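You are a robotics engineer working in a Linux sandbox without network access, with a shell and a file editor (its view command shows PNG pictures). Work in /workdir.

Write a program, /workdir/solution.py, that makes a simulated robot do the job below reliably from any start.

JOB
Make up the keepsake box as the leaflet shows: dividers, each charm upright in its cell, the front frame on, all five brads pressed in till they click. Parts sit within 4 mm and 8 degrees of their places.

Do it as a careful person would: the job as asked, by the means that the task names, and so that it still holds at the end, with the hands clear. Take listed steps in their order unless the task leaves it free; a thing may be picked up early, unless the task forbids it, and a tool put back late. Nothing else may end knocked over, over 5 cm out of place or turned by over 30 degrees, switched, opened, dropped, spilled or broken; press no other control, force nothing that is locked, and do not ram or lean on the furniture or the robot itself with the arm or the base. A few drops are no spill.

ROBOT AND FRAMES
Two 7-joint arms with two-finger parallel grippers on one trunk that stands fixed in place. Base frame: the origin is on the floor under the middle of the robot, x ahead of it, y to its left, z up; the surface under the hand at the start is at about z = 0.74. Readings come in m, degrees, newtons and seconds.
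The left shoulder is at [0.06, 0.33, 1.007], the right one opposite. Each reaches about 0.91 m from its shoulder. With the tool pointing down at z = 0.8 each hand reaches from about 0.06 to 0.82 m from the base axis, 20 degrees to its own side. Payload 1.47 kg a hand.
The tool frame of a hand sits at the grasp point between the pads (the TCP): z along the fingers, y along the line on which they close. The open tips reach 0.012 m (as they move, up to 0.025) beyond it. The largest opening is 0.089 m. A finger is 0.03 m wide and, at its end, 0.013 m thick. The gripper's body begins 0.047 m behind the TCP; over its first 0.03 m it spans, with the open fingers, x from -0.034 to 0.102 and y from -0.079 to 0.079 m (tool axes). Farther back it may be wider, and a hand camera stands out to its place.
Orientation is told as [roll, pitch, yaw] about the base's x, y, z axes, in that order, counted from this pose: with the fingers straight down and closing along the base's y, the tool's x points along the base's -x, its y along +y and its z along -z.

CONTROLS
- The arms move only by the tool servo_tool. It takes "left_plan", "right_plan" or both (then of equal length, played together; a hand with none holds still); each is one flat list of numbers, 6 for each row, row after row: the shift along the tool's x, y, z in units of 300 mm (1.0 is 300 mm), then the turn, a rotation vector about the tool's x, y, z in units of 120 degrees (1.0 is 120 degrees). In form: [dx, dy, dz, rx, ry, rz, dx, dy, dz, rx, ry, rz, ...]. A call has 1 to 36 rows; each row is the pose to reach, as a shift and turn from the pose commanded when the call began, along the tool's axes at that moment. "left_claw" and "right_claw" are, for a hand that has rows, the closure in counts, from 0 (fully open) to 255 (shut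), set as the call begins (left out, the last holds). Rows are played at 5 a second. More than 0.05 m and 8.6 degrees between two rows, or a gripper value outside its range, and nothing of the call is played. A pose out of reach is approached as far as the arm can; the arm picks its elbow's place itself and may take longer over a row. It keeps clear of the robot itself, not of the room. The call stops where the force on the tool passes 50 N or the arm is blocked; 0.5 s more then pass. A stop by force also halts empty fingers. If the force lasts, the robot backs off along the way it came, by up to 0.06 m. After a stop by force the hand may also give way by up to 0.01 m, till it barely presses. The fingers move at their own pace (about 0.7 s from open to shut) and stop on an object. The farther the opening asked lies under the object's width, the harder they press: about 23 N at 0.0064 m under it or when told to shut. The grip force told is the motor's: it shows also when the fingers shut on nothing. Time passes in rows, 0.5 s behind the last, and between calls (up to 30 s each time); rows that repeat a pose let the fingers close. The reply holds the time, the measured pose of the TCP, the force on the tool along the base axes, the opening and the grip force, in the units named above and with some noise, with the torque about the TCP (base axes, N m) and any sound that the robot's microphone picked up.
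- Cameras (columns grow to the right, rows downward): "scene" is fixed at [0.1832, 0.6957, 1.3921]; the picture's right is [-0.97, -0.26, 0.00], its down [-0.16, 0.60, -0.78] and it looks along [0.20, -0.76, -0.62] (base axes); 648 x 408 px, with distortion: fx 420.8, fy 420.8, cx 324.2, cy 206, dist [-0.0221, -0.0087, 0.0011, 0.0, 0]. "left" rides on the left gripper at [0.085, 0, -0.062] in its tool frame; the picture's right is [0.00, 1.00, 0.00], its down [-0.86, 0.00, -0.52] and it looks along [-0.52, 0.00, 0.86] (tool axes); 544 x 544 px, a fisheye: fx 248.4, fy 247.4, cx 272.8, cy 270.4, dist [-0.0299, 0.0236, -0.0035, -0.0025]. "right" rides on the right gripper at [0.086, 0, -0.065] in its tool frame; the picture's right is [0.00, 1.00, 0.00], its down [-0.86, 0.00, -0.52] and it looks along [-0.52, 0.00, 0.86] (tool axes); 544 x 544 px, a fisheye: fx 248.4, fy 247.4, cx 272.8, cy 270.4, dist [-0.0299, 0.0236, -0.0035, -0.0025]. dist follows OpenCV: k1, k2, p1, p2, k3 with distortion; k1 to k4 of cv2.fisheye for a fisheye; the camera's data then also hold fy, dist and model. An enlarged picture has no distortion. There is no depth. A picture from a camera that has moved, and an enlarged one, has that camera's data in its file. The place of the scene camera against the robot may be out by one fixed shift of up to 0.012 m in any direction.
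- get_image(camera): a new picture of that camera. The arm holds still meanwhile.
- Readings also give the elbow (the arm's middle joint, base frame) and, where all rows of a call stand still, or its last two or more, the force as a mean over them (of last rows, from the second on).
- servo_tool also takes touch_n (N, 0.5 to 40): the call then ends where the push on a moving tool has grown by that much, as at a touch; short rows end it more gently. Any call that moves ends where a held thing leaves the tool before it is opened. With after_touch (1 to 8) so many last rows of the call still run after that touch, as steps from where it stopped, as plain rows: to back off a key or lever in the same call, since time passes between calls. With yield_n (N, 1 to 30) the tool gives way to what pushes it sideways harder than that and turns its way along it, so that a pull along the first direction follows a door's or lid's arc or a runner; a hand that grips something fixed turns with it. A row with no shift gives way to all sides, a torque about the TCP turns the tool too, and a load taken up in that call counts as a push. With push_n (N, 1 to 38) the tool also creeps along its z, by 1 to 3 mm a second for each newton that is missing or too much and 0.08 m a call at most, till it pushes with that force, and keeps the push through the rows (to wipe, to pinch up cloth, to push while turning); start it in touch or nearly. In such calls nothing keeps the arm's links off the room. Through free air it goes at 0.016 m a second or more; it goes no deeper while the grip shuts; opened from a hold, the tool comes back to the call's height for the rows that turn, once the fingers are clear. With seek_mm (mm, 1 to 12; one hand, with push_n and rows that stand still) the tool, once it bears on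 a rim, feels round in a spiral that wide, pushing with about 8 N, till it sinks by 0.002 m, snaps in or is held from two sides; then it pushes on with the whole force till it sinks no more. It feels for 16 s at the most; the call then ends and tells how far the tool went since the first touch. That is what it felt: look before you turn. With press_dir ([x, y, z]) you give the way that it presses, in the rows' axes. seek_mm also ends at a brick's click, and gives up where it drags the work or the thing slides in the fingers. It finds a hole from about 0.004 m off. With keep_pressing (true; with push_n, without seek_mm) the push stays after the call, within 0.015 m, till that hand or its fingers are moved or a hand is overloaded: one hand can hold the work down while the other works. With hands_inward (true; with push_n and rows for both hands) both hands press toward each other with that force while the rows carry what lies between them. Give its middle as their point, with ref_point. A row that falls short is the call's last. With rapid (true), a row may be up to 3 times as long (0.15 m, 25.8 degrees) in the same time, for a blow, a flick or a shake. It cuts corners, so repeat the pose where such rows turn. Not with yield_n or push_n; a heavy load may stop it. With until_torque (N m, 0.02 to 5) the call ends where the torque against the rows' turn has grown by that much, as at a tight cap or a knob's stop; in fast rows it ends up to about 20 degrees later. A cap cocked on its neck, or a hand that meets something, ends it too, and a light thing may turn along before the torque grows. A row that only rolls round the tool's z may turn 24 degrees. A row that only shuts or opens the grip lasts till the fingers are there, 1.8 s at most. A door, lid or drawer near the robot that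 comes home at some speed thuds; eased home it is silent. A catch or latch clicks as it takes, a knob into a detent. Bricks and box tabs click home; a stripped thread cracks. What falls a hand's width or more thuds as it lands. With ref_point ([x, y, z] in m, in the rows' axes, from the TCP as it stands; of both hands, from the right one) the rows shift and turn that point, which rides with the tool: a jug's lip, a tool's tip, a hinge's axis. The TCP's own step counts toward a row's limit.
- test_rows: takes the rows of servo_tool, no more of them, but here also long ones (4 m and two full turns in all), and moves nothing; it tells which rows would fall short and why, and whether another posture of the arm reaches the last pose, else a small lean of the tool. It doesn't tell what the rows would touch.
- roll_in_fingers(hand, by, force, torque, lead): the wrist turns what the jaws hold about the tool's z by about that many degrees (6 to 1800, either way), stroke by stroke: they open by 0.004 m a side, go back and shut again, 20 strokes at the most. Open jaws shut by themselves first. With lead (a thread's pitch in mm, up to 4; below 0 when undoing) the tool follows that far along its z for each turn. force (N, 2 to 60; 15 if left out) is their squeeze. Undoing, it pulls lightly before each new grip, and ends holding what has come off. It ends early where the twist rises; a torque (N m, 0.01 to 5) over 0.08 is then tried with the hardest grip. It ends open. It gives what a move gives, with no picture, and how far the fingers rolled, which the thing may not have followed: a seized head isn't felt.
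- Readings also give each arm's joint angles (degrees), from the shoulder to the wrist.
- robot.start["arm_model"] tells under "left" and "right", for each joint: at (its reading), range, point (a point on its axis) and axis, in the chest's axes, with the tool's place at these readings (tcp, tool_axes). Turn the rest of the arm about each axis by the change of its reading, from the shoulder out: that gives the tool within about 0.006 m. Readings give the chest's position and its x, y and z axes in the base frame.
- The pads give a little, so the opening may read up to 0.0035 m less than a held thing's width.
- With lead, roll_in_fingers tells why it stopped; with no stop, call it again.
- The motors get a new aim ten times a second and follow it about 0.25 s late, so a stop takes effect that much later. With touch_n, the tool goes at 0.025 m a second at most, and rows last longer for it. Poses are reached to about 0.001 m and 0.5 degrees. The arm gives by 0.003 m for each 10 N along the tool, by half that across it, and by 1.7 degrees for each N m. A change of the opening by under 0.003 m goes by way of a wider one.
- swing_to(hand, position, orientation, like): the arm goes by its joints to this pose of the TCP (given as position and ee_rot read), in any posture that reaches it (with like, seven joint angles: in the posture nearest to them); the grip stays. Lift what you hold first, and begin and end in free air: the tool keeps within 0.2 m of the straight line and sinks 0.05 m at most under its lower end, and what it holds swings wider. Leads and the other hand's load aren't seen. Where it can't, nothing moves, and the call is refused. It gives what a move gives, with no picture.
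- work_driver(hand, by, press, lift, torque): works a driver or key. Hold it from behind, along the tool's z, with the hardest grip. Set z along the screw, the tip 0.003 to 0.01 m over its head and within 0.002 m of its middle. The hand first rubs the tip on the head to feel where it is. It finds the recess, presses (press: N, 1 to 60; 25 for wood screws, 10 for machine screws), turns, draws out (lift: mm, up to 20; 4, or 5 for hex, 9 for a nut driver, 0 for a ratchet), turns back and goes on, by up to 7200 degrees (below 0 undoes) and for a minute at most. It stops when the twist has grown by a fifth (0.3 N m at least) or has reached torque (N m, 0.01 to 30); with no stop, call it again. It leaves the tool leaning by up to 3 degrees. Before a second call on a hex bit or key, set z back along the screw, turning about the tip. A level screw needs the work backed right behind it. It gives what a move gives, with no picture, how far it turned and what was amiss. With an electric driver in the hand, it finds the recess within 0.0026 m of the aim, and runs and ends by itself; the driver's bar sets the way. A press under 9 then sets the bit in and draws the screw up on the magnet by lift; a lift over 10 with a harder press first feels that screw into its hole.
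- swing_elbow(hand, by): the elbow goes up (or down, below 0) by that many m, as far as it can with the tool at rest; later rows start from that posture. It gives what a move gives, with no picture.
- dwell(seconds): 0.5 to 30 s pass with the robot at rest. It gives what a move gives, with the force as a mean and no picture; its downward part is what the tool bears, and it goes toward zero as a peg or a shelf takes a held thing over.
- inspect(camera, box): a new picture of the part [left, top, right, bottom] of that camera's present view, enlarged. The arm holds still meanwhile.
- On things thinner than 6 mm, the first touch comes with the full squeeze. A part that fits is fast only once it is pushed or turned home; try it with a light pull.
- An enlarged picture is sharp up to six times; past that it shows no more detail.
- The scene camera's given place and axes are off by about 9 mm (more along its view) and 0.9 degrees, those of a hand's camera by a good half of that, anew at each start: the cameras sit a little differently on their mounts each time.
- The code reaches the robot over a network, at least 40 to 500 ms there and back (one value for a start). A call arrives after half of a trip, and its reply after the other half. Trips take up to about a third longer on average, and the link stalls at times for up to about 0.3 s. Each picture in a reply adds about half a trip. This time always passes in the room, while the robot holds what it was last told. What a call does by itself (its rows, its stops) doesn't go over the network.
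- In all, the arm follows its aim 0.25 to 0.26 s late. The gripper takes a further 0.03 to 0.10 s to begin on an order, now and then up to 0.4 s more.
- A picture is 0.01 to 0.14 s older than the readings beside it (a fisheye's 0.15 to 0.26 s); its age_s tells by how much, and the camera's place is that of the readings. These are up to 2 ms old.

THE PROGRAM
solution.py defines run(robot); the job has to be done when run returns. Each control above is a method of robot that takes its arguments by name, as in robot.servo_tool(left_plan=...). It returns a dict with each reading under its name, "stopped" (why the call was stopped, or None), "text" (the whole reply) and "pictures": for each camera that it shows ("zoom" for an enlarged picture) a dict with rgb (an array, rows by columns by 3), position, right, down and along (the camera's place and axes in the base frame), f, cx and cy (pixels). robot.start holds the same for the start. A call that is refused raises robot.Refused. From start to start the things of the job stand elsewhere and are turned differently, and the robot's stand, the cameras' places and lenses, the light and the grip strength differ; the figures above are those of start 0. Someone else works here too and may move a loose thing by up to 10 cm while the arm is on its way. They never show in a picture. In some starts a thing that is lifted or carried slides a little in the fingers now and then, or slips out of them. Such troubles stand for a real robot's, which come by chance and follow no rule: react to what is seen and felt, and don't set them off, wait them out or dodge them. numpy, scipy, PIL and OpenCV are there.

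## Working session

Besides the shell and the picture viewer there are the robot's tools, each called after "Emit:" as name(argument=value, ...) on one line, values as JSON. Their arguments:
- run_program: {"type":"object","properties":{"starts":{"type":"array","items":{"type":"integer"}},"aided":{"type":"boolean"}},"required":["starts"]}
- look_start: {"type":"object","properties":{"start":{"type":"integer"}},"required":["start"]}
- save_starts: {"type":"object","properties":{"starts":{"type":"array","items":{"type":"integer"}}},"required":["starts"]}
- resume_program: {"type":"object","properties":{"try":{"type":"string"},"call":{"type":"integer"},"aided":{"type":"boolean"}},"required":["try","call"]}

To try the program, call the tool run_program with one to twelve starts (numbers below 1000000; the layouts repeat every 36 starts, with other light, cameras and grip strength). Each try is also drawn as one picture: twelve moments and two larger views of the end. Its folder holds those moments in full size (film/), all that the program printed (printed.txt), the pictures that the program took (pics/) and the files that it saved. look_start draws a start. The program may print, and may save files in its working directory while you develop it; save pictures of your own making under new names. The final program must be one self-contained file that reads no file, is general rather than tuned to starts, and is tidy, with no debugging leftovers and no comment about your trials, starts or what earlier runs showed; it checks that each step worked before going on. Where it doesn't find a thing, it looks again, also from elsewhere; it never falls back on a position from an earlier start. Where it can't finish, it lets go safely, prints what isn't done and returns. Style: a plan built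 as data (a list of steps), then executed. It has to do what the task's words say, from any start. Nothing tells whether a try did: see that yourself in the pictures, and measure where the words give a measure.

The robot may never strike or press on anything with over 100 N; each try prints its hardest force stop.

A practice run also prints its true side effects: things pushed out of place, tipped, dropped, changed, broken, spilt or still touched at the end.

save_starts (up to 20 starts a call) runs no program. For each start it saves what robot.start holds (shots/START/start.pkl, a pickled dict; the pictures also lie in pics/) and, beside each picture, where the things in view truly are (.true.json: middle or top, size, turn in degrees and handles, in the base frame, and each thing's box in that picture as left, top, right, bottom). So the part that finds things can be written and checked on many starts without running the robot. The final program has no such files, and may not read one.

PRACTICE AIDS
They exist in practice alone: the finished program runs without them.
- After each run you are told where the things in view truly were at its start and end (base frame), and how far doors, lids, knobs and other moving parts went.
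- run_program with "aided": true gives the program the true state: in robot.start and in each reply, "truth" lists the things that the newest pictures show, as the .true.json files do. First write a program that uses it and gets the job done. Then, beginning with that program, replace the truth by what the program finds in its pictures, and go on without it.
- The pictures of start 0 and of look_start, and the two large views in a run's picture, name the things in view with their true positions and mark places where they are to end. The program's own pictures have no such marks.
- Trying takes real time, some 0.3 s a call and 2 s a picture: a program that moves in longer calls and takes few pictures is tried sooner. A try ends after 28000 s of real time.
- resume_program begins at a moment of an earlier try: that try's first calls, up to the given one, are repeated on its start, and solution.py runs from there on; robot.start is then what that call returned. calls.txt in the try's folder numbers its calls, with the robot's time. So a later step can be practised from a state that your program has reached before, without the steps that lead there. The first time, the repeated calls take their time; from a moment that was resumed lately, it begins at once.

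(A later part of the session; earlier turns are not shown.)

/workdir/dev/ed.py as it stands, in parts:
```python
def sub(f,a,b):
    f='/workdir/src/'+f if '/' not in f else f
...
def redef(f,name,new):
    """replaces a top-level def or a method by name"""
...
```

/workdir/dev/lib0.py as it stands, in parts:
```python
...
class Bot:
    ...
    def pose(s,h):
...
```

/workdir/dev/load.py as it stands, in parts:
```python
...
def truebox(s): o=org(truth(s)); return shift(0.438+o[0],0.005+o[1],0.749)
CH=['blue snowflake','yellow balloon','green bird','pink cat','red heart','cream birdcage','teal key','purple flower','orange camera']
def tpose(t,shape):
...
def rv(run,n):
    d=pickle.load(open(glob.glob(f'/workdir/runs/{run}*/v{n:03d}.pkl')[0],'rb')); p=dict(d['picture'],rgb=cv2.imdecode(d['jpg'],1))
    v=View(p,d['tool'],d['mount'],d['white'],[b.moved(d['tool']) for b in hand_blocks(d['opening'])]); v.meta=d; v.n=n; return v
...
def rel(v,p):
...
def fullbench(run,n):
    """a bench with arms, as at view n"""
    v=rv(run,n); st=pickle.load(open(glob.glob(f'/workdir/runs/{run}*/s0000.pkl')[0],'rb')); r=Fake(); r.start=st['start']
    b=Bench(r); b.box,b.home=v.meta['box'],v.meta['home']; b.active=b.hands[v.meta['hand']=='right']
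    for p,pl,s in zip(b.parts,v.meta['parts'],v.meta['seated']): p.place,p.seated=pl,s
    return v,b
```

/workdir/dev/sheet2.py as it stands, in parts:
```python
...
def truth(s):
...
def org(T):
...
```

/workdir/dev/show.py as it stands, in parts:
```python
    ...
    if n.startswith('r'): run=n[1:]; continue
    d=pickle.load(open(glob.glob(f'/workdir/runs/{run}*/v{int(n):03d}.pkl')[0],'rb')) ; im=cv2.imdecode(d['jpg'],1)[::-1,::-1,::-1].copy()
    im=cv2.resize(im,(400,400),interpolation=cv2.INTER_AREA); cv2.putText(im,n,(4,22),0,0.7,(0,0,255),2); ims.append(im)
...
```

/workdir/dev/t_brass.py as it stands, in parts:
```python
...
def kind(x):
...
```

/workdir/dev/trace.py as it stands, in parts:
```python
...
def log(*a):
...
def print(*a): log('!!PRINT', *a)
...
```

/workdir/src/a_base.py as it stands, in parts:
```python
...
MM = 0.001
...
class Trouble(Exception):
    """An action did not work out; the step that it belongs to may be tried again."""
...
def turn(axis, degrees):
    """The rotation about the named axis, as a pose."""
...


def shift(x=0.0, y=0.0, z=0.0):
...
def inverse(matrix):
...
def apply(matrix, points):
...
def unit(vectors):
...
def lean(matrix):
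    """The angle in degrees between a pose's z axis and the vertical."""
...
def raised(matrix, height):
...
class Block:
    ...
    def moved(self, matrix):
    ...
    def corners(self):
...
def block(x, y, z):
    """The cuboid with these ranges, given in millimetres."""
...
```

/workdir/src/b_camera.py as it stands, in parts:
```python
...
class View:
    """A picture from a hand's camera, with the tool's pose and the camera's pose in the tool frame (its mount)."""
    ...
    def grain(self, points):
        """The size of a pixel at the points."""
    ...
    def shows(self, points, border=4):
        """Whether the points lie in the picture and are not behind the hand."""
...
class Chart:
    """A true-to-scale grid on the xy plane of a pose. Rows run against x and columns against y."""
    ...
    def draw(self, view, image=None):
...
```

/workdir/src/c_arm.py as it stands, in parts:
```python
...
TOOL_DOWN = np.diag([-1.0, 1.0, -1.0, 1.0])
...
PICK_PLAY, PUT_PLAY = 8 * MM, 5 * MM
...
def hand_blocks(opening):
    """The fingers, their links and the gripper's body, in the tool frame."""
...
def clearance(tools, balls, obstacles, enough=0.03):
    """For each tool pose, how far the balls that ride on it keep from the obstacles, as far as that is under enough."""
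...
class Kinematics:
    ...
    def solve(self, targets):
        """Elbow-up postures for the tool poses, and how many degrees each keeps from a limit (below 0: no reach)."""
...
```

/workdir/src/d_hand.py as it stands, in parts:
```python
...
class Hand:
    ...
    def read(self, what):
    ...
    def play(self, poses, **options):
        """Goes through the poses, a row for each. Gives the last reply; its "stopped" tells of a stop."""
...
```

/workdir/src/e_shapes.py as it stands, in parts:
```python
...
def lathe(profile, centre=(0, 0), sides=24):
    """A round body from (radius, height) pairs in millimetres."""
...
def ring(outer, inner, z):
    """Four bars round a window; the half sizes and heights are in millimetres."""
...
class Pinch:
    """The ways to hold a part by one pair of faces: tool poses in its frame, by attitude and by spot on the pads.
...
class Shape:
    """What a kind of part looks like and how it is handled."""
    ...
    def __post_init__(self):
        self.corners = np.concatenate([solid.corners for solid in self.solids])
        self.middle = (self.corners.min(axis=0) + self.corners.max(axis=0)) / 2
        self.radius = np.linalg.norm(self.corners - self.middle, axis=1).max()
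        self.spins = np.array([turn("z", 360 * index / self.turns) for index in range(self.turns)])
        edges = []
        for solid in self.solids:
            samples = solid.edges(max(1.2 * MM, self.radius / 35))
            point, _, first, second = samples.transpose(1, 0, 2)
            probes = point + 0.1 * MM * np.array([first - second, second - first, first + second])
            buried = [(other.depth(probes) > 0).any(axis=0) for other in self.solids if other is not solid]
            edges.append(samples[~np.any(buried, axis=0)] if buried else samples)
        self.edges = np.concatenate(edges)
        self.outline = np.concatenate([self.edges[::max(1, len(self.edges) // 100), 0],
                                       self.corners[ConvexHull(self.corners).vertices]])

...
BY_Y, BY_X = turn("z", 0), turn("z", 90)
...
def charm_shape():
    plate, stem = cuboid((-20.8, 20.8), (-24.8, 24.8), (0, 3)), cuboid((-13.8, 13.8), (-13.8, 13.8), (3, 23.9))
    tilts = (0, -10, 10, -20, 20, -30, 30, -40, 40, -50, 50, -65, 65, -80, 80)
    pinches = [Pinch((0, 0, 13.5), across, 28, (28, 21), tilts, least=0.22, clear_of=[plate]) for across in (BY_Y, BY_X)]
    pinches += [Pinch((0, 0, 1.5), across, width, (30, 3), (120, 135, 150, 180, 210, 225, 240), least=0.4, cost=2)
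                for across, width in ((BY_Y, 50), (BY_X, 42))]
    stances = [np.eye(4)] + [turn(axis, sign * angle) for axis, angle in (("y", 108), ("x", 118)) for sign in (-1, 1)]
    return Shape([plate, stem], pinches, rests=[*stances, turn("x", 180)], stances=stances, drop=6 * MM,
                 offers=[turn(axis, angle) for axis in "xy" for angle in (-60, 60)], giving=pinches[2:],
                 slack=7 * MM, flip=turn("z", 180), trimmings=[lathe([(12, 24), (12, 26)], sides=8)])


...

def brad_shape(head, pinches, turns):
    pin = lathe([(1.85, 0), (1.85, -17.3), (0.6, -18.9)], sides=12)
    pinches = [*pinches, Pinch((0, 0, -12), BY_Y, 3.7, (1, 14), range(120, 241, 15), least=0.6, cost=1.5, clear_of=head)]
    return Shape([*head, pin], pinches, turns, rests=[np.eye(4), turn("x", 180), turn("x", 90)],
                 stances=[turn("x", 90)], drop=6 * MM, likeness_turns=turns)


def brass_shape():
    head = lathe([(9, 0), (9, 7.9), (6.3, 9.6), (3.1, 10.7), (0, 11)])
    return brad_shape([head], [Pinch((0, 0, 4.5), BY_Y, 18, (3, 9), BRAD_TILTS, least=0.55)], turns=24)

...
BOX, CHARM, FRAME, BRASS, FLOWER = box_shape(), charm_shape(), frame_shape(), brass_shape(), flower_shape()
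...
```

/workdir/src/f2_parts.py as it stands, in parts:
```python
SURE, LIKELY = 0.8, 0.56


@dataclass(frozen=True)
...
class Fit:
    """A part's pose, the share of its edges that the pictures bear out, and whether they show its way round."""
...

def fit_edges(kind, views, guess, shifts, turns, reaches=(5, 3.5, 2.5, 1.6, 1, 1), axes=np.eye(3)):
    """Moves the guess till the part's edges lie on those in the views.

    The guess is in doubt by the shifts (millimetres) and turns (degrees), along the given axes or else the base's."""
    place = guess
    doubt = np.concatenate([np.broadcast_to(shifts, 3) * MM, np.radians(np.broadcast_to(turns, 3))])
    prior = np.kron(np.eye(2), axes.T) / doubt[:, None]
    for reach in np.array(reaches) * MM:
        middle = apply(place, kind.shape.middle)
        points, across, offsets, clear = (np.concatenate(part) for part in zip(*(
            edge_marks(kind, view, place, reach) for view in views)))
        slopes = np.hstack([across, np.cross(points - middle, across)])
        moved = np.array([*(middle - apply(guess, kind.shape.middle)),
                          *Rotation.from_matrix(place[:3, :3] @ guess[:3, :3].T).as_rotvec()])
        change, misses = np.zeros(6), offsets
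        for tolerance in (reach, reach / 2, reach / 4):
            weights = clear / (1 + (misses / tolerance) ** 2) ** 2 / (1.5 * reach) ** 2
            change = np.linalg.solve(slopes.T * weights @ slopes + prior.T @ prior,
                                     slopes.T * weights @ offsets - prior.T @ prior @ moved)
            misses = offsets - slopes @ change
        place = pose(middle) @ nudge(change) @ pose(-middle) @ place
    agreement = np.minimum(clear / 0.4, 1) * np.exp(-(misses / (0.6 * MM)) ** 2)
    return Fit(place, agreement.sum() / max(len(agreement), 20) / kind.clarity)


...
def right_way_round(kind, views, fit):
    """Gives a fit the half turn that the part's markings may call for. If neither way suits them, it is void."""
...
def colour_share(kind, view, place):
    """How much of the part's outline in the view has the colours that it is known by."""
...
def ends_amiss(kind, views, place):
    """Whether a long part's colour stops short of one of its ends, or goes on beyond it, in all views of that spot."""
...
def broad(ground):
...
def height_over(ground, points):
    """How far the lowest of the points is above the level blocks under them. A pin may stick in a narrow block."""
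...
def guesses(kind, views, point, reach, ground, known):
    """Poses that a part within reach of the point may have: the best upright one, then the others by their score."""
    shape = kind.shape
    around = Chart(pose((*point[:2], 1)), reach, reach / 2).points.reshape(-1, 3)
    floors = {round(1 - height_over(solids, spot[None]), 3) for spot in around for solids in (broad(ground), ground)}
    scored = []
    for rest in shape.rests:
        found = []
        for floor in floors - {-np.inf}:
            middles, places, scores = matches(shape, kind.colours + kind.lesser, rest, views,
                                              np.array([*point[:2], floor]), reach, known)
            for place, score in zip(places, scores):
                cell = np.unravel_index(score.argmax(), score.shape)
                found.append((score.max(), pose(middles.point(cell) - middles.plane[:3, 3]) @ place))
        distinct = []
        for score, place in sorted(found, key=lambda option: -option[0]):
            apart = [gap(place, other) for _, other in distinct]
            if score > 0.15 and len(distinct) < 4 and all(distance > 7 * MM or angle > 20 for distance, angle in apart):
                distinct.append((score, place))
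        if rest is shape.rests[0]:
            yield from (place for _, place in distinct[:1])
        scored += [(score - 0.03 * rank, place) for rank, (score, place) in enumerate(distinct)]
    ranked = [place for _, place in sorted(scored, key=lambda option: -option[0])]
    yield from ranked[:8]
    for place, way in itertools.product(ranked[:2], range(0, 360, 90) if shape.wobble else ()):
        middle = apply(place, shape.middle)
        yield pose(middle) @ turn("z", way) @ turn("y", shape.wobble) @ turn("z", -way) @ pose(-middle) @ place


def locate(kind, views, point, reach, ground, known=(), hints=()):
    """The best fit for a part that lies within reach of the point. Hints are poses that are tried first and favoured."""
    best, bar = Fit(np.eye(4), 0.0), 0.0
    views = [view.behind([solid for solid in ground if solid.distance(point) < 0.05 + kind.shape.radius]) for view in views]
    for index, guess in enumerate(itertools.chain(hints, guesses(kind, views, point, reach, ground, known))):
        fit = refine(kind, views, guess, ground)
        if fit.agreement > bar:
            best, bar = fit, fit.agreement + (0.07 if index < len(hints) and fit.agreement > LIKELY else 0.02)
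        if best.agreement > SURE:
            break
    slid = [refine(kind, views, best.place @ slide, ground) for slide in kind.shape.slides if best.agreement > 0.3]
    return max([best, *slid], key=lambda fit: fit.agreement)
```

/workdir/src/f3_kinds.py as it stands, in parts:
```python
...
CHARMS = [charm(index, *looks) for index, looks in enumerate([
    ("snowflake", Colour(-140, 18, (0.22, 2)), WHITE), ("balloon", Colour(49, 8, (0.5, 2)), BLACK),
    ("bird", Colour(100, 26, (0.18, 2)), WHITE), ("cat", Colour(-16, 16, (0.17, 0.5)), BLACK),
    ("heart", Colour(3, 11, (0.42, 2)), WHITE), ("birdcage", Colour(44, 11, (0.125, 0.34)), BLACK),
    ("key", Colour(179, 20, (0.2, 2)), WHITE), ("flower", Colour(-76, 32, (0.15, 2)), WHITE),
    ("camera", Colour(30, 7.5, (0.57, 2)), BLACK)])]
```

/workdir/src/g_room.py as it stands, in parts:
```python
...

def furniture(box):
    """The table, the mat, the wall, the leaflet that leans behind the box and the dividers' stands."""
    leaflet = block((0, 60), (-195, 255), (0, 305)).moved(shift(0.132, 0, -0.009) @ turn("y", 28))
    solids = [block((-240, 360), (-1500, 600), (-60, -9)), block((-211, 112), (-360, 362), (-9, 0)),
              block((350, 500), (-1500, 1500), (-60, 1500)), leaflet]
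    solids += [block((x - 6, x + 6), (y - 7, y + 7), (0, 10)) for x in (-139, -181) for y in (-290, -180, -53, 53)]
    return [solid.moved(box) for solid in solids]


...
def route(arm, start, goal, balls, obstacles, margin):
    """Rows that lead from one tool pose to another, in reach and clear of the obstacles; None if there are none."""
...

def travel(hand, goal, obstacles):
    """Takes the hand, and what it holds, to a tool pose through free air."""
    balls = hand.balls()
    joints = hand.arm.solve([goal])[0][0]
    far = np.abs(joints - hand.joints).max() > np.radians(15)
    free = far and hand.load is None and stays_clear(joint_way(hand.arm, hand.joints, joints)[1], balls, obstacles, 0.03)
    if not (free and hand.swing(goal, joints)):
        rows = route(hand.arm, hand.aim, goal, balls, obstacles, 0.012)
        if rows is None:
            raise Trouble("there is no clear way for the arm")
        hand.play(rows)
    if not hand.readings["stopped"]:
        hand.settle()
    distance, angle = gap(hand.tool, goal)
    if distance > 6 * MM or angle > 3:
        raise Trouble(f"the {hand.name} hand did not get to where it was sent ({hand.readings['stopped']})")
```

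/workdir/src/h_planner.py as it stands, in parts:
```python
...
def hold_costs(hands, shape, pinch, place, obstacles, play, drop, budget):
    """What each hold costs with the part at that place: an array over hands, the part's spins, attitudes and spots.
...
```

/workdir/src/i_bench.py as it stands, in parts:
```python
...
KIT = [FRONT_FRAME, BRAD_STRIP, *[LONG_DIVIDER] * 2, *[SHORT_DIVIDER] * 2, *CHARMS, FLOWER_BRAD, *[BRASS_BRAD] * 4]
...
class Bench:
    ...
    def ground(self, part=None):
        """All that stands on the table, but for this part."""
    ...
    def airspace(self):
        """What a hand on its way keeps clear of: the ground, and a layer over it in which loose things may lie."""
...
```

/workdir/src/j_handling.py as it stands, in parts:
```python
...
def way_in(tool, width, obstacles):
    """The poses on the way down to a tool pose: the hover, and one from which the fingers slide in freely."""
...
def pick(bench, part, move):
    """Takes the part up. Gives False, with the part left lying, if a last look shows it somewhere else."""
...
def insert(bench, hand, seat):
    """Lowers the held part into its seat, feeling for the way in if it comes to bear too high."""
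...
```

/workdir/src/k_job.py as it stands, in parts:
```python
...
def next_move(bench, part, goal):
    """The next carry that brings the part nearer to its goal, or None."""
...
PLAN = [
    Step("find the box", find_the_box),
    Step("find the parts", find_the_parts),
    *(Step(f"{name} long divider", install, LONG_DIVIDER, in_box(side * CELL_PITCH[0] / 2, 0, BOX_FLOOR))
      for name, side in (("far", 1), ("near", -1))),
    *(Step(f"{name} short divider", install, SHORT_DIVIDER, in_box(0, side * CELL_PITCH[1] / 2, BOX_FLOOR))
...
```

View /workdir/view/a.png

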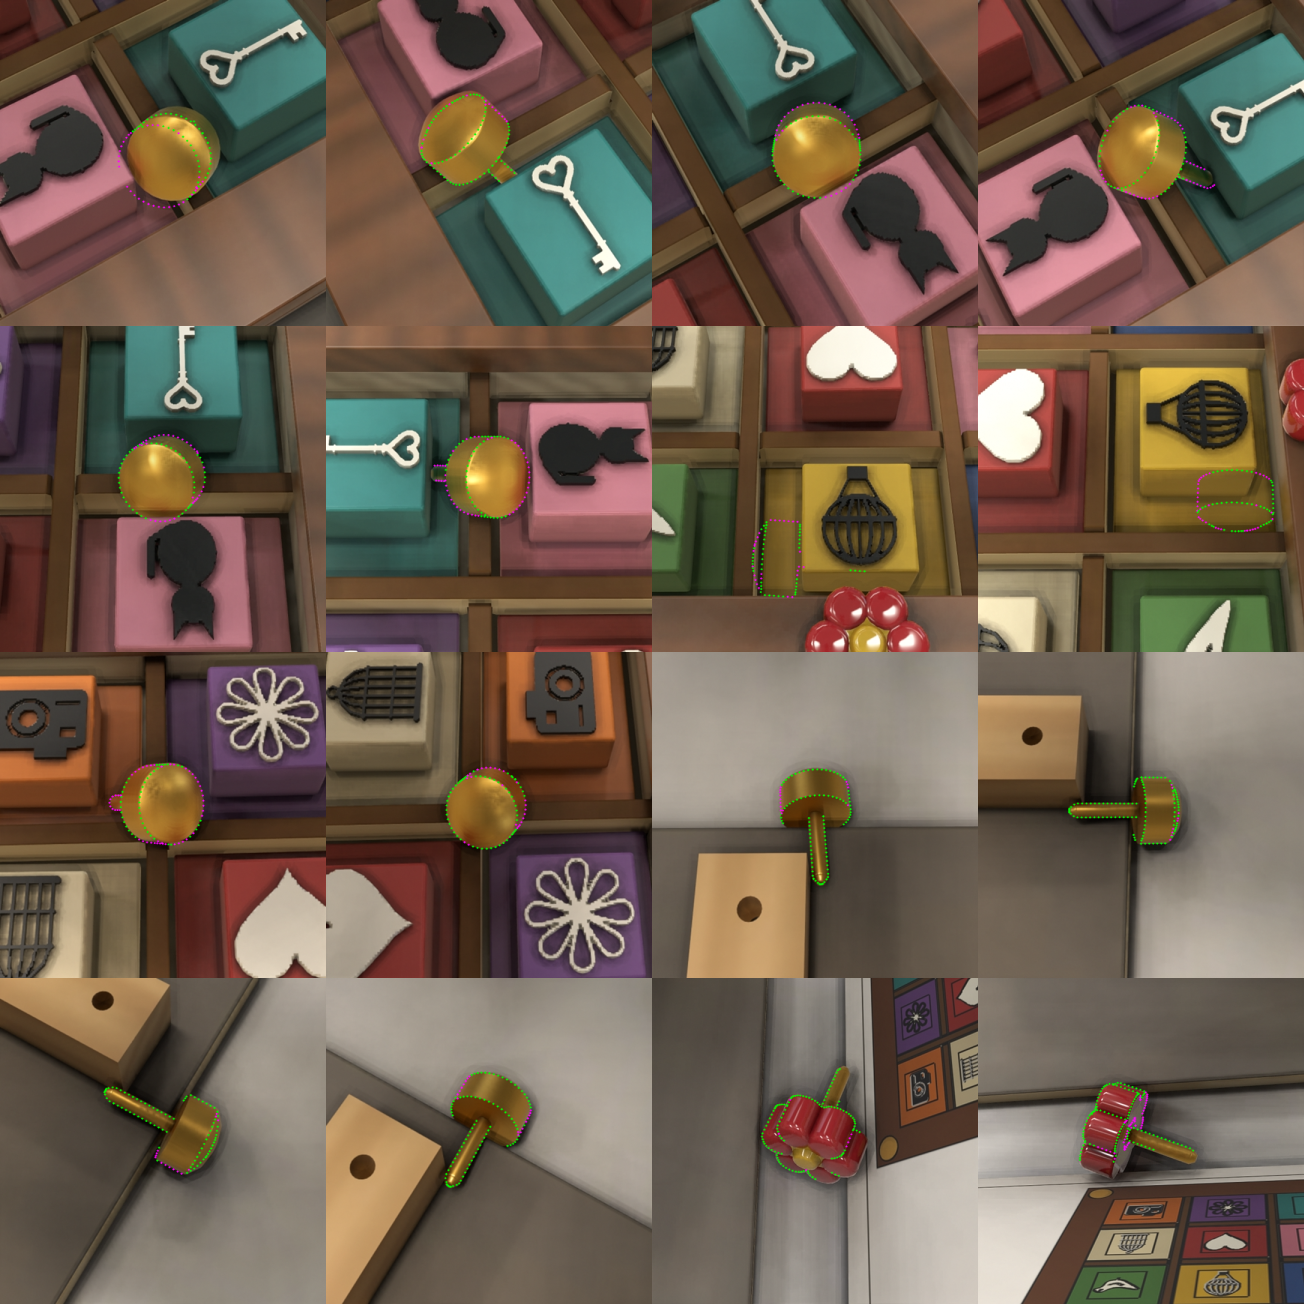

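```bash
cd /workdir; cat dev/sheet2.py | head -30; cat > /tmp/c.py <<'EOF'
exec(open('/workdir/dev/load.py').read())
t=truth(0); print(type(t)); print({k:v for k,v in t.items() if 'mat' in k or 'box' in k or 'leaf' in k} if isinstance(t,dict) else t[:2])
EOF
python3 /tmp/c.py; ls shots | wc -l
```

```text
import pickle,numpy as np,cv2,sys,json
sys.path.insert(0,'dev')
from lib0 import *
def truth(s):
    th={}
    for c in ['scene','left','right']:
        for t in json.load(open(f'shots/{s}/pics/000_{c}.true.json'))['things']:
            th[(t['name'],tuple(t['centre']))]=t
    return list(th.values())
def org(T):
    ld=[t for t in T if t['name']=='long divider']
    return np.array([max(t['centre'][0] for t in ld)-0.299,ld[0]['centre'][1]+0.23,0])
def ortho(p,x0,x1,y0,y1,z,res):
    xs=np.arange(x1,x0,-res); ys=np.arange(y1,y0,-res)
    X,Y=np.meshgrid(xs,ys,indexing='ij')
    uv=proj(p,np.stack([X.ravel(),Y.ravel(),np.full(X.size,z)],1)).reshape(*X.shape,2).astype(np.float32)
    return cv2.remap(p['rgb'],uv[...,0],uv[...,1],cv2.INTER_CUBIC)
if __name__=='__main__':
    ims=[]
    for s in range(36):
        d=pickle.load(open(f'shots/{s}/start.pkl','rb')); o=org(truth(s))
        im=ortho(d['pictures']['left'],o[0]+0.19,o[0]+0.43,o[1]+0.04,o[1]+0.46,0.765,0.0013).copy()
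        cv2.putText(im,str(s),(5,25),0,0.8,(255,0,0),2)
        ims.append(im[:184,:322])
    S=np.vstack([np.hstack(ims[i:i+5]+[ims[0]*0]*(5-len(ims[i:i+5]))) for i in range(0,36,5)])
    cv2.imwrite('view/a.png',S[...,::-1])
<class 'list'>
[{'name': 'long divider', 'centre': [0.299, -0.23, 0.756], 'size': [0.173, 0.005, 0.014], 'yaw': -90.0, 'tilt': 0, 'foot_top_z': [0.749, 0.763], 'box': [311, 118, 426, 140]}, {'name': 'long divider', 'centre': [0.257, -0.23, 0.756], 'size': [0.173, 0.005, 0.014], 'yaw': -90.0, 'tilt': 0, 'foot_top_z': [0.749, 0.763], 'box': [311, 89, 428, 115]}]
36
```

```bash
cd /workdir; cat > /tmp/c.py <<'EOF'
exec(open('/workdir/dev/load.py').read())
import re
ims=[]
for s in (0,2,4,14,15,16,18,22,27,35):
    run=f'018_start{s}'; L=open(f'/workdir/runs/{run}/log.txt').read()
    ns=[int(n) for n in re.findall(r'sweep \w+ \(.*?\) keen False v(\d+)',L)][:4]
    acc=0;wt=0
    for n in ns:
        v=rv(run+'/',n) if False else None
        d=pickle.load(open(f'/workdir/runs/{run}/v{n:03d}.pkl','rb')); p=dict(d['picture'],rgb=cv2.imdecode(d['jpg'],1))
        v=View(p,d['tool'],d['mount'],d['white'],[b.moved(d['tool']) for b in hand_blocks(d['opening'])])
        ch=Chart(d['home']@shift(-0.04,-0.05),(0.22,0.48),1.2*MM); w=v.shows(ch.points)/np.linalg.norm(ch.points-v.eye,axis=-1)**12
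        acc=acc+ch.draw(v)*w[...,None]; wt=wt+w
    im=(acc/np.maximum(wt,1e-9)[...,None]).astype(np.uint8).copy()
    c=[tuple(np.round(ch.reach-(np.array(q)-(-0.04,-0.05))/ch.step).astype(int)[::-1].tolist()) for q in ((0.112,0.362),(-0.211,-0.36))]
    cv2.rectangle(im,c[0],c[1],(255,0,0),1); cv2.putText(im,str(s),(5,25),0,0.8,(255,0,0),2); ims.append(im)
cv2.imwrite('/workdir/view/a.png',np.vstack([np.hstack(ims[i:i+2]) for i in range(0,10,2)])[...,::-1])
EOF
python3 /tmp/c.py; sed -i "s#glob.glob(f'/workdir/runs/{run}\*/v{n:03d}.pkl')\[0\]#sorted(glob.glob(f'/workdir/runs/{run}*/v{n:03d}.pkl'))[0]#; s#glob.glob(f'/workdir/runs/{run}\*/s0000.pkl')\[0\]#sorted(glob.glob(f'/workdir/runs/{run}*/s0000.pkl'))[0]#" dev/load.py; sed -i "s#glob.glob(f'/workdir/runs/{run}\*/v{int(n):03d}.pkl')\[0\]#sorted(glob.glob(f'/workdir/runs/{run}*/v{int(n):03d}.pkl'))[0]#" dev/show.py; grep -c sorted dev/show.py dev/load.py
```

```text
dev/show.py:1
dev/load.py:4
```

View /workdir/view/a.png

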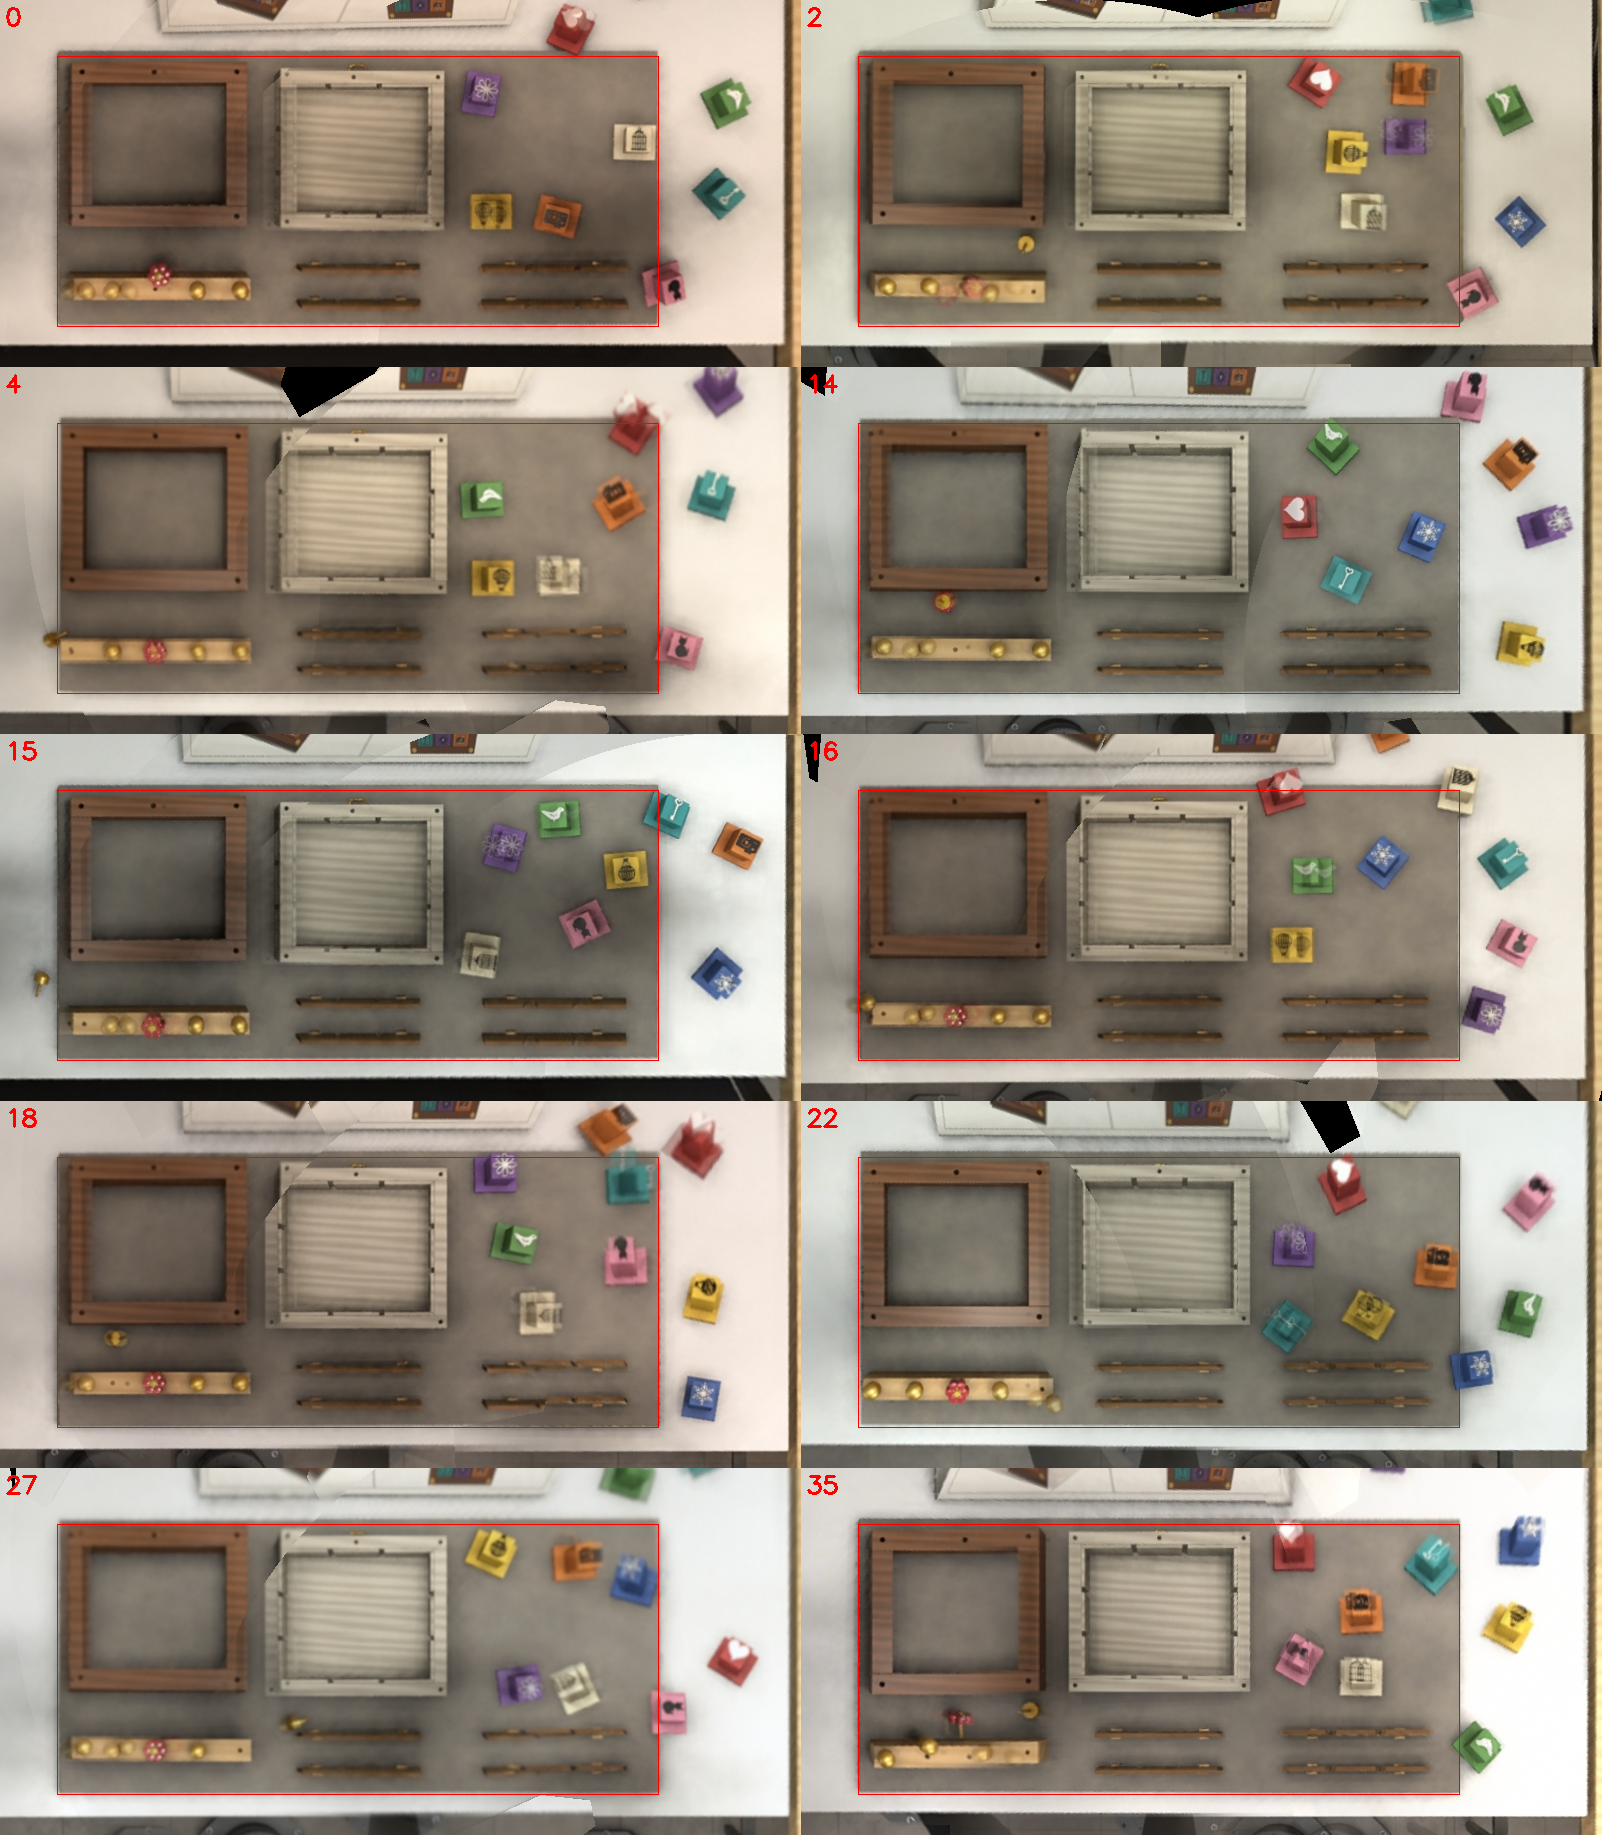

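```bash
cd /workdir; cat > /tmp/d.py <<'EOF'
exec(open('/workdir/dev/load.py').read())
v,b=fullbench('018_start14',130)
print(b.box[:3,3])
part=[p for p in b.parts if p.kind.name.startswith('birdcage')][0]
b.parts[KIT.index(CHARMS[4])].place=b.box@PLAN[10].seat
step=PLAN[11]; print(step.name); part.step=step
t=time.process_time(); m=next_move(b,part,b.box@step.seat); print(time.process_time()-t,m.cost,m.hand.name,rel(v,m.pick@TOOL_DOWN),m.pick[:3,2])
hand=m.hand; hover=way_in(m.pick,m.width+PICK_PLAY,b.ground())[0]
print(hand.arm.solve([v.tool,hover,m.pick]))
hand.readings['right_width']=0.033; hand.claw=160
balls=hand.balls(); obs=b.airspace()
for o in obs: print(clearance([v.tool,hover],balls,[o]), o.half)
print(route(hand.arm,v.tool,hover,balls,obs,0.012) is not None)
for sh in (CHARM,):
  for pi,pinch in enumerate(sh.pinches):
    c=hold_costs(b.hands,sh,pinch,part.place,b.ground(part),PICK_PLAY,0,8)+pinch.costs
    print(pi,c.min(axis=(1,3)).round(1))
EOF
python3 /tmp/d.py; grep -E '=fit birdcage' runs/018_start14/log.txt | cut -c1-150; python3 - <<'EOF'
import sys; sys.path.insert(0,'/workdir/dev')
from sheet2 import *
for s in range(36):
    T=truth(s); o=org(T)
    C=[(t['name'].split()[0],round(t['centre'][0],3),round(t['centre'][1],3),round((t['centre'][0]-0.438-o[0])*1000),round((t['centre'][1]-0.005-o[1])*1000)) for t in T if 'charm' in t['name']]
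    print(s,o.round(2)[:2],len(C),max(C,key=lambda c:c[1]))
EOF
```

```text
[0.6392 0.0558 0.7487]
birdcage charm
14.126865004 9.042542298245523 right (239.9 -241.1 27.3 h-153.6 l50.0) [ 0.6902  0.3324 -0.6428]
(array([[ 0.5897,  0.9724, -0.0002,  0.9101, -0.0031,  1.2636, -0.9712],
       [ 0.1056,  1.084 ,  0.1474,  1.1119,  0.8307,  0.1659, -1.1007],
       [ 0.0891,  1.2153,  0.2048,  1.0268,  0.8703,  0.1187, -1.1988]]), array([17.1439, 28.7073, 23.8325]))
[0.03   0.0211] [0.3    0.55   0.0215]
[0.03 0.03] [0.075 1.5   0.78 ]
[0.03   0.0091] [0.03   0.225  0.1525]
False
0 [[inf inf inf inf inf inf inf inf inf inf inf inf inf inf inf inf inf inf inf inf inf inf inf inf inf inf inf inf inf inf]
 [inf inf inf inf inf inf inf inf inf inf inf inf inf inf inf inf inf inf inf inf inf inf inf inf inf inf inf inf inf inf]]
1 [[inf inf inf inf inf inf inf inf inf inf inf inf inf inf inf inf inf inf inf inf inf inf inf inf inf inf inf inf inf inf]
 [inf inf inf inf inf inf inf inf inf inf inf inf inf inf inf inf inf inf inf 3.8 inf inf inf inf inf inf inf inf inf inf]]
2 [[inf inf inf inf inf inf inf inf inf inf inf inf inf inf]
 [inf inf inf inf inf inf inf inf inf inf inf inf inf inf]]
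3 [[inf inf inf inf inf inf inf inf inf inf inf inf inf inf]
 [inf inf inf inf inf inf inf inf inf inf inf inf inf inf]]
 106.0 c74     =fit birdcage charm v[33] q 0.39 (-143.8 161.8 20.9 h-0.0 l93.0) cpu 5.0
 146.2 c88     =fit birdcage charm v[43] q 0.37 (-129.6 -533.7 15.7 h91.0 l123.0) cpu 3.4
 146.2 c89     =fit birdcage charm v[44] q 0.31 (-182.5 -523.8 17.7 h0.2 l165.0) cpu 4.2
 146.2 c90     =fit birdcage charm v[45] q 0.46 (-70.5 -522.3 16.2 h98.5 l122.7) cpu 4.1
 177.3 c100   =fit birdcage charm v[48, 49] q 0.34 (-59.9 -554.6 17.7 h-173.1 l165.0) cpu 7.2
 190.6 c103   =fit birdcage charm v[48, 49, 50] q 0.25 (-56.5 -545.5 17.7 h-92.6 l165.0) cpu 10.0
 204.0 c108    =fit birdcage charm v[53] q 0.85 (256.7 -235.3 -9.0 h-64.4 l0.0) cpu 0.3
 213.8 c114   =fit birdcage charm v[54, 55] q 0.78 (255.5 -235.2 -9.0 h-64.3 l0.0) cpu 5.4Traceback (most recent call last):
  File "<stdin>", line 6, in <module>
ValueError: max() iterable argument is empty
```

```bash
cd /workdir; python3 - <<'EOF'
import sys; sys.path.insert(0,'/workdir/dev')
from sheet2 import *
CH=['blue snowflake','yellow balloon','green bird','pink cat','red heart','cream birdcage','teal key','purple flower','orange camera']
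for s in range(36):
    T=truth(s); o=org(T)
    C=[(t['name'].split()[1],round(t['centre'][0],3),round(t['centre'][1],3),round((t['centre'][0]-0.438-o[0])*1000),round((t['centre'][1]-0.005-o[1])*1000),t['tilt']) for t in T if any(t['name'].startswith(c) for c in CH)]
    print(s,o.round(2)[:2],len(C),max(C,key=lambda c:c[1]),[c[0] for c in C if c[-1]>20])
EOF
```

```text
0 [0. 0.] 9 ('snowflake', 0.657, -0.338, 219, -343, 0) []
1 [ 0.15 -0.05] 9 ('heart', 0.787, -0.298, 199, -253, 0) []
2 [ 0.1 -0.1] 9 ('key', 0.72, -0.439, 182, -344, 0) []
3 [ 0.1 -0.1] 9 ('bird', 0.703, -0.427, 165, -332, 0) []
4 [ 0.1  -0.05] 9 ('snowflake', 0.769, -0.359, 231, -314, 0) []
5 [ 0.15 -0.05] 9 ('heart', 0.819, -0.352, 231, -307, 0) []
6 [0. 0.] 9 ('snowflake', 0.65, -0.337, 212, -342, 0) []
7 [0. 0.] 9 ('camera', 0.638, -0.297, 200, -302, 0) []
8 [ 0.05 -0.05] 9 ('snowflake', 0.707, -0.304, 219, -259, 0) []
9 [0.1 0. ] 9 ('bird', 0.719, -0.242, 181, -247, 0) []
10 [0.15 0.  ] 9 ('key', 0.702, -0.307, 114, -312, 0) []
11 [ 0.05 -0.1 ] 9 ('snowflake', 0.694, -0.512, 206, -417, 0) []
12 [ 0.15 -0.05] 9 ('flower', 0.732, -0.402, 144, -357, 10) []
13 [ 0.2  -0.05] 9 ('heart', 0.86, -0.312, 222, -267, 0) []
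14 [0.2  0.05] 9 ('birdcage', 0.894, -0.18, 256, -235, 0) []
15 [0. 0.] 9 ('heart', 0.683, -0.34, 245, -345, 0) []
16 [0.2 0. ] 9 ('camera', 0.832, -0.268, 194, -273, 0) []
17 [0.05 0.  ] 9 ('bird', 0.699, -0.307, 211, -312, 0) []
18 [ 0.15 -0.05] 9 ('camera', 0.733, -0.342, 145, -297, 10) []
19 [0.05 0.  ] 9 ('balloon', 0.626, -0.299, 138, -304, 15) []
20 [ 0.05 -0.05] 9 ('key', 0.733, -0.352, 245, -307, 0) []
21 [0. 0.] 9 ('bird', 0.653, -0.351, 215, -356, 0) ['birdcage', 'key']
22 [0.05 0.  ] 9 ('birdcage', 0.689, -0.286, 201, -291, 0) []
23 [0.1 0. ] 9 ('heart', 0.723, -0.255, 185, -260, 0) []
24 [0.15 0.  ] 9 ('bird', 0.766, -0.254, 178, -259, 0) []
25 [0.15 0.  ] 9 ('key', 0.83, -0.346, 242, -351, 0) []
26 [ 0.1  -0.05] 9 ('balloon', 0.705, -0.321, 167, -276, 0) []
27 [0.2  0.05] 9 ('key', 0.846, -0.355, 208, -410, 0) []
28 [0.2  0.05] 9 ('snowflake', 0.767, -0.212, 129, -267, 16) []
29 [0.05 0.  ] 9 ('cat', 0.726, -0.328, 238, -333, 0) []
30 [ 0.1  -0.05] 9 ('bird', 0.686, -0.399, 148, -354, 12) []
31 [ 0.1  -0.05] 9 ('key', 0.764, -0.333, 226, -288, 0) []
32 [0.05 0.  ] 9 ('key', 0.669, -0.301, 181, -306, 0) []
33 [ 0.15 -0.05] 9 ('bird', 0.823, -0.34, 235, -295, 0) []
34 [0.15 0.  ] 9 ('balloon', 0.772, -0.302, 184, -307, 0) []
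35 [0.1 0. ] 9 ('flower', 0.75, -0.27, 212, -275, 0) []
```

```bash
cd /workdir; grep -h -c 'seek_mm' runs/01[5-8]_start*/log.txt | tr '\n' ' '; echo; grep -h -c "'push_n': 3}" runs/01[5-8]_start*/log.txt | tr '\n' ' '; echo; for f in runs/01[78]_start*/log.txt; do awk -v f=$f '/####/{s=$0; sub(/.*#### /,"",s)} /=release_pose/{r=$0; sub(/.*tool /,"",r); sub(/ lift.*/,"",r)} /seek_mm/{p=prev; sub(/.*tool /,"",p); sub(/ w .*/,"",p); q=$0; sub(/.*seek_mm[^ ]* [^ ]* tool /,"",q); sub(/ w .*/,"",q); print substr(f,6,12), s, "| goal", r, "| before", p, "| after", q} {prev=$0}' $f; done | cut -c1-220
```

```text
3 0 2 4 0 5 0 0 0 0 0 0 0 0 0 0 0 1 0 0 0 0 0 2 
11 2 6 6 1 7 0 1 0 0 1 1 0 1 2 1 3 1 0 2 2 0 1 6 
018_start16/ left short divider | goal (-0.7 28.2 35.0 h-0.2 l0.7) | before (-2.5 27.7 44.6 h-0.4 l0.9) | after (-4.8 25.3 32.6 h0.1 l3.1)
018_start4/l near right brad | goal (-99.5 -104.0 54.7 h30.0 l45.2) | before (-99.3 -104.0 71.9 h30.0 l44.7) | after (-104.2 -99.9 63.9 h29.9 l44.8)
018_start4/l near right brad | goal (-78.4 -92.2 64.7 h-151.5 l30.4) | before (-77.8 -92.9 69.1 h-151.6 l30.3) | after (-76.2 -91.5 67.1 h-151.8 l30.8)
```

```bash
cd /workdir; cat dev/ed.py; rm -rf src_v2; cp -r src src_v2; cat > /tmp/e.py <<'EOF'
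exec(open('/workdir/dev/ed.py').read())
F='src/f2_parts.py'
sub(F,'''    agreement = np.minimum(clear / 0.4, 1) * np.exp(-(misses / (0.6 * MM)) ** 2)
''','''    blur = max(0.6 * MM, np.mean([view.grain(middle[None]) for view in views]))
    agreement = np.minimum(clear / 0.4, 1) * np.exp(-(misses / blur) ** 2)
''')
redef(F,'refine','''def soundest(kind, views, options, ground):
    """The best of these (bonus, fit) pairs, marked down if it floats, is sunk, or lacks the part's colours or ends."""
    shape = kind.shape
    for _, fit in options:
        height = height_over(ground, apply(fit.place, shape.outline))
        fit.agreement -= 10 * max(0.0, height - 3 * MM) + (height < -6 * MM)
    fit = max(options, key=lambda option: option[0] + option[1].agreement)[1]
    if fit.agreement <= 0 or max(colour_share(kind, view, fit.place) for view in views) < 0.2:
        return Fit(fit.place, 0.0)
    sunk = -min(0.0, height_over(broad(ground), apply(fit.place, shape.outline)))
    fit = Fit(raised(fit.place, sunk), fit.agreement - 0.6 * ends_amiss(kind, views, fit.place))
    return right_way_round(kind, views, fit) if kind.markings else fit


def refine(kind, views, guess, ground):
    """Fits a part from a guess. Unless the views clearly say otherwise, it keeps its lean and lies on the ground."""
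    shape = kind.shape
    fit = fit_edges(kind, views, guess, (10, 10, 10 if shape.wobble else 0.3), (0.1, 0.1, 17))
    options = [(0.05, fit)]
    if shape.wobble:
        options.append((0, fit_edges(kind, views, fit.place, 10, (shape.wobble, shape.wobble, 17), NEAR)))
        height = height_over(ground, apply(fit.place, shape.outline))
        if abs(height) < 15 * MM:
            sight = apply(fit.place, shape.middle) - views[-1].eye
            lowered = pose(-height * sight / sight[2]) @ fit.place
            options.append((0.1, fit_edges(kind, views, lowered, (5, 5, 0.3), (0.1, 0.1, 6), NEAR)))
    return soundest(kind, views, options, ground)


def tipped(place, pivot, way, angle):
    """The pose tipped by the angle toward a compass direction, about a point given in its own frame."""
    pivot = pose(apply(place, pivot))
    return pivot @ turn("z", way) @ turn("y", angle) @ turn("z", -way) @ inverse(pivot) @ place


def tumble(kind, views, fit, ground):
    """Improves on a fit of a small part that may be propped at any angle, by fits from other leans and distances."""
    shape = kind.shape
    while 0.35 < fit.agreement < SURE:
        starts = [tipped(fit.place, shape.heart, way, angle) for way in range(0, 360, 60) for angle in (20, 45)]
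        starts += [pose(step * MM * unit(view.eye - fit.place[:3, 3])) @ fit.place for view in views for step in (-6, 6)]
        better = soundest(kind, views, [(0, fit_edges(kind, views, start, 10, 40, NEAR)) for start in starts], ground)
        at_rest = any(abs(lean(fit.place) - lean(rest)) < 1 for rest in shape.rests)
        if better.agreement < fit.agreement + (0.08 if at_rest else 0.015):
            break
        fit = better
    return fit
''')
sub(F,'SURE, LIKELY = 0.8, 0.56\n','SURE, LIKELY = 0.8, 0.56\nFAR, NEAR, FINE = (5, 3.5, 2.5, 1.6, 1, 1), (3.5, 2.5, 1.6, 1, 1), (1.6, 1, 0.6, 0.4, 0.4)\n')
sub(F,'reaches=(5, 3.5, 2.5, 1.6, 1, 1), axes','reaches=FAR, axes')
sub(F,'''    for place, way in itertools.product(ranked[:2], range(0, 360, 90) if shape.wobble else ()):
        middle = apply(place, shape.middle)
        yield pose(middle) @ turn("z", way) @ turn("y", shape.wobble) @ turn("z", -way) @ pose(-middle) @ place
''','''    for place, way in itertools.product(ranked[:2], range(0, 360, 90) if shape.wobble else ()):
        yield tipped(place, shape.middle, way, shape.wobble)
''')
sub(F,'''    slid = [refine(kind, views, best.place @ slide, ground) for slide in kind.shape.slides if best.agreement > 0.3]
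''','''    if kind.shape.small and len(views) > 1:
        return tumble(kind, views, best, ground)
    slid = [refine(kind, views, best.place @ slide, ground) for slide in kind.shape.slides if best.agreement > 0.3]
''')
F='src/e_shapes.py'
sub(F,'''        self.spins = np.array(''','''        self.small = self.radius < 0.05
        self.heart = np.average([solid.block.pose[:3, 3] for solid in self.solids], axis=0,
                                weights=[solid.hull.volume for solid in self.solids])
        self.spins = np.array(''')
sub(F,'''    stances = [np.eye(4)] + [turn(axis''','''    pinches += [Pinch(apply(spin, (0, rim / 2 - half, 1.5)), spin @ turn("x", 90), 3, (30, rim), range(-45, 46, 15),
                      least=0.5, cost=3, clear_of=[stem])
                for angle, half, rim in ((0, 24.8, 11), (90, 20.8, 7), (180, 24.8, 11), (270, 20.8, 7))
                for spin in [turn("z", angle)]]
    stances = [np.eye(4)] + [turn(axis''')
sub(F,'giving=pinches[2:],','giving=pinches[2:4],')
redef(F,'brad_shape','''def brad_shape(head, pinches, turns):
    """A brad with this head, which is best held by these pinches; else by its pin, or by its head's thickness."""
    pin = lathe([(1.85, 0), (1.85, -17.3), (0.6, -18.9)], sides=12)
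    rim = max(solid.corners[:, 1].max() for solid in head) / MM
    pinches = [*pinches, Pinch((0, 0, -12), BY_Y, 3.7, (1, 14), range(120, 241, 15), least=0.6, cost=1.5, clear_of=head),
               Pinch((0, -rim / 2, 5), turn("x", 90), 10, (8, rim), np.arange(-180, 180, 15) / turns if turns < 12 else [0],
                     least=0.5, cost=3, clear_of=[pin])]
    return Shape([*head, pin], pinches, turns, rests=[np.eye(4), turn("x", 180), turn("x", 90)],
                 stances=[turn("x", 90)], drop=6 * MM, likeness_turns=turns)
''')
sub(F,'np.arange(-180, 180, 15) / turns if turns < 12 else [0],','np.arange(0, 360 / turns, 15),')
F='src/g_room.py'
redef(F,'furniture','''def furniture(box):
    return [solid.moved(box) for solid in FURNITURE]
''')
sub(F,'''

def furniture(box):''','''
# The table, the wall, the leaflet that leans behind the box, the mat with its less certain border, the dividers' stands.
FURNITURE = [block((-240, 360), (-1500, 600), (-60, -9)), block((350, 500), (-1500, 1500), (-60, 1500)),
             block((0, 60), (-195, 255), (0, 305)).moved(shift(0.132, 0, -0.009) @ turn("y", 28)),
             block((-203, 105), (-353, 353), (-9, 0)),
             *(bar.block.moved(shift(x=-0.049)) for bar in ring((162, 361), (154, 353), (-9, 0))),
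             *(block((x - 6, x + 6), (y - 7, y + 7), (0, 10)) for x in (-139, -181) for y in (-290, -180, -53, 53))]


def furniture(box):''')
sub(F,'''def travel(hand, goal, obstacles):''','''def way_round(arm, start, goal, balls, obstacles):
    """The rows of a route; where none leads straight there, of two that meet at a point beside one of the ends."""
    leg = partial(route, arm, balls=balls, obstacles=obstacles, margin=0.012)
    rows = leg(start, goal)
    asides = [shift(x=-0.12), shift(y=-0.1), shift(y=0.1), shift(z=0.1)]
    for point in [point for end in (goal, start) for point in (end @ shift(z=-0.1), *(aside @ end for aside in asides))]:
        if rows is None and arm.solve([point])[1][0] > 3 and clearance([point], balls, obstacles)[0] > 0.012:
            first, second = leg(start, point), leg(point, goal)
            rows = first and second and first + second
    if rows is None:
        raise Trouble("there is no clear way for the arm")
    return rows


def travel(hand, goal, obstacles):''')
sub(F,'''        rows = route(hand.arm, hand.aim, goal, balls, obstacles, 0.012)
        if rows is None:
            raise Trouble("there is no clear way for the arm")
        hand.play(rows)
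''','''        hand.play(way_round(hand.arm, hand.aim, goal, balls, obstacles))
''')
EOF
python3 /tmp/e.py; grep -n "radius < 0.05\|radius > 0.05" src/*
```

```text
def sub(f,a,b):
    f='/workdir/src/'+f if '/' not in f else f
    s=open(f).read(); assert s.count(a)==1,(f,a,s.count(a)); open(f,'w').write(s.replace(a,b))
def redef(f,name,new):
    """replaces a top-level def or a method by name"""
    import re
    f='/workdir/src/'+f if '/' not in f else f
    s=open(f).read(); m=list(re.finditer(r'^( *)(def|class) %s\b'%name,s,re.M)); assert len(m)==1,(f,name,len(m)); m=m[0]
    ind=len(m.group(1)); lines=s[m.start():].split('\n'); n=1
    while n<len(lines) and (not lines[n].strip() or len(lines[n])-len(lines[n].lstrip())>ind): n+=1
    while not lines[n-1].strip(): n-=1
    open(f,'w').write(s[:m.start()]+'\n'.join([new.rstrip('\n')]+lines[n:]) if new else s[:m.start()]+'\n'.join(lines[n:]).lstrip('\n'))
src/e_shapes.py:106:        self.small = self.radius < 0.05
src/j_handling.py:160:        measure_hold(hand, wide if shape.radius > 0.05 else None)
src/k_job.py:101:    elif part.shape.radius < 0.05:
```

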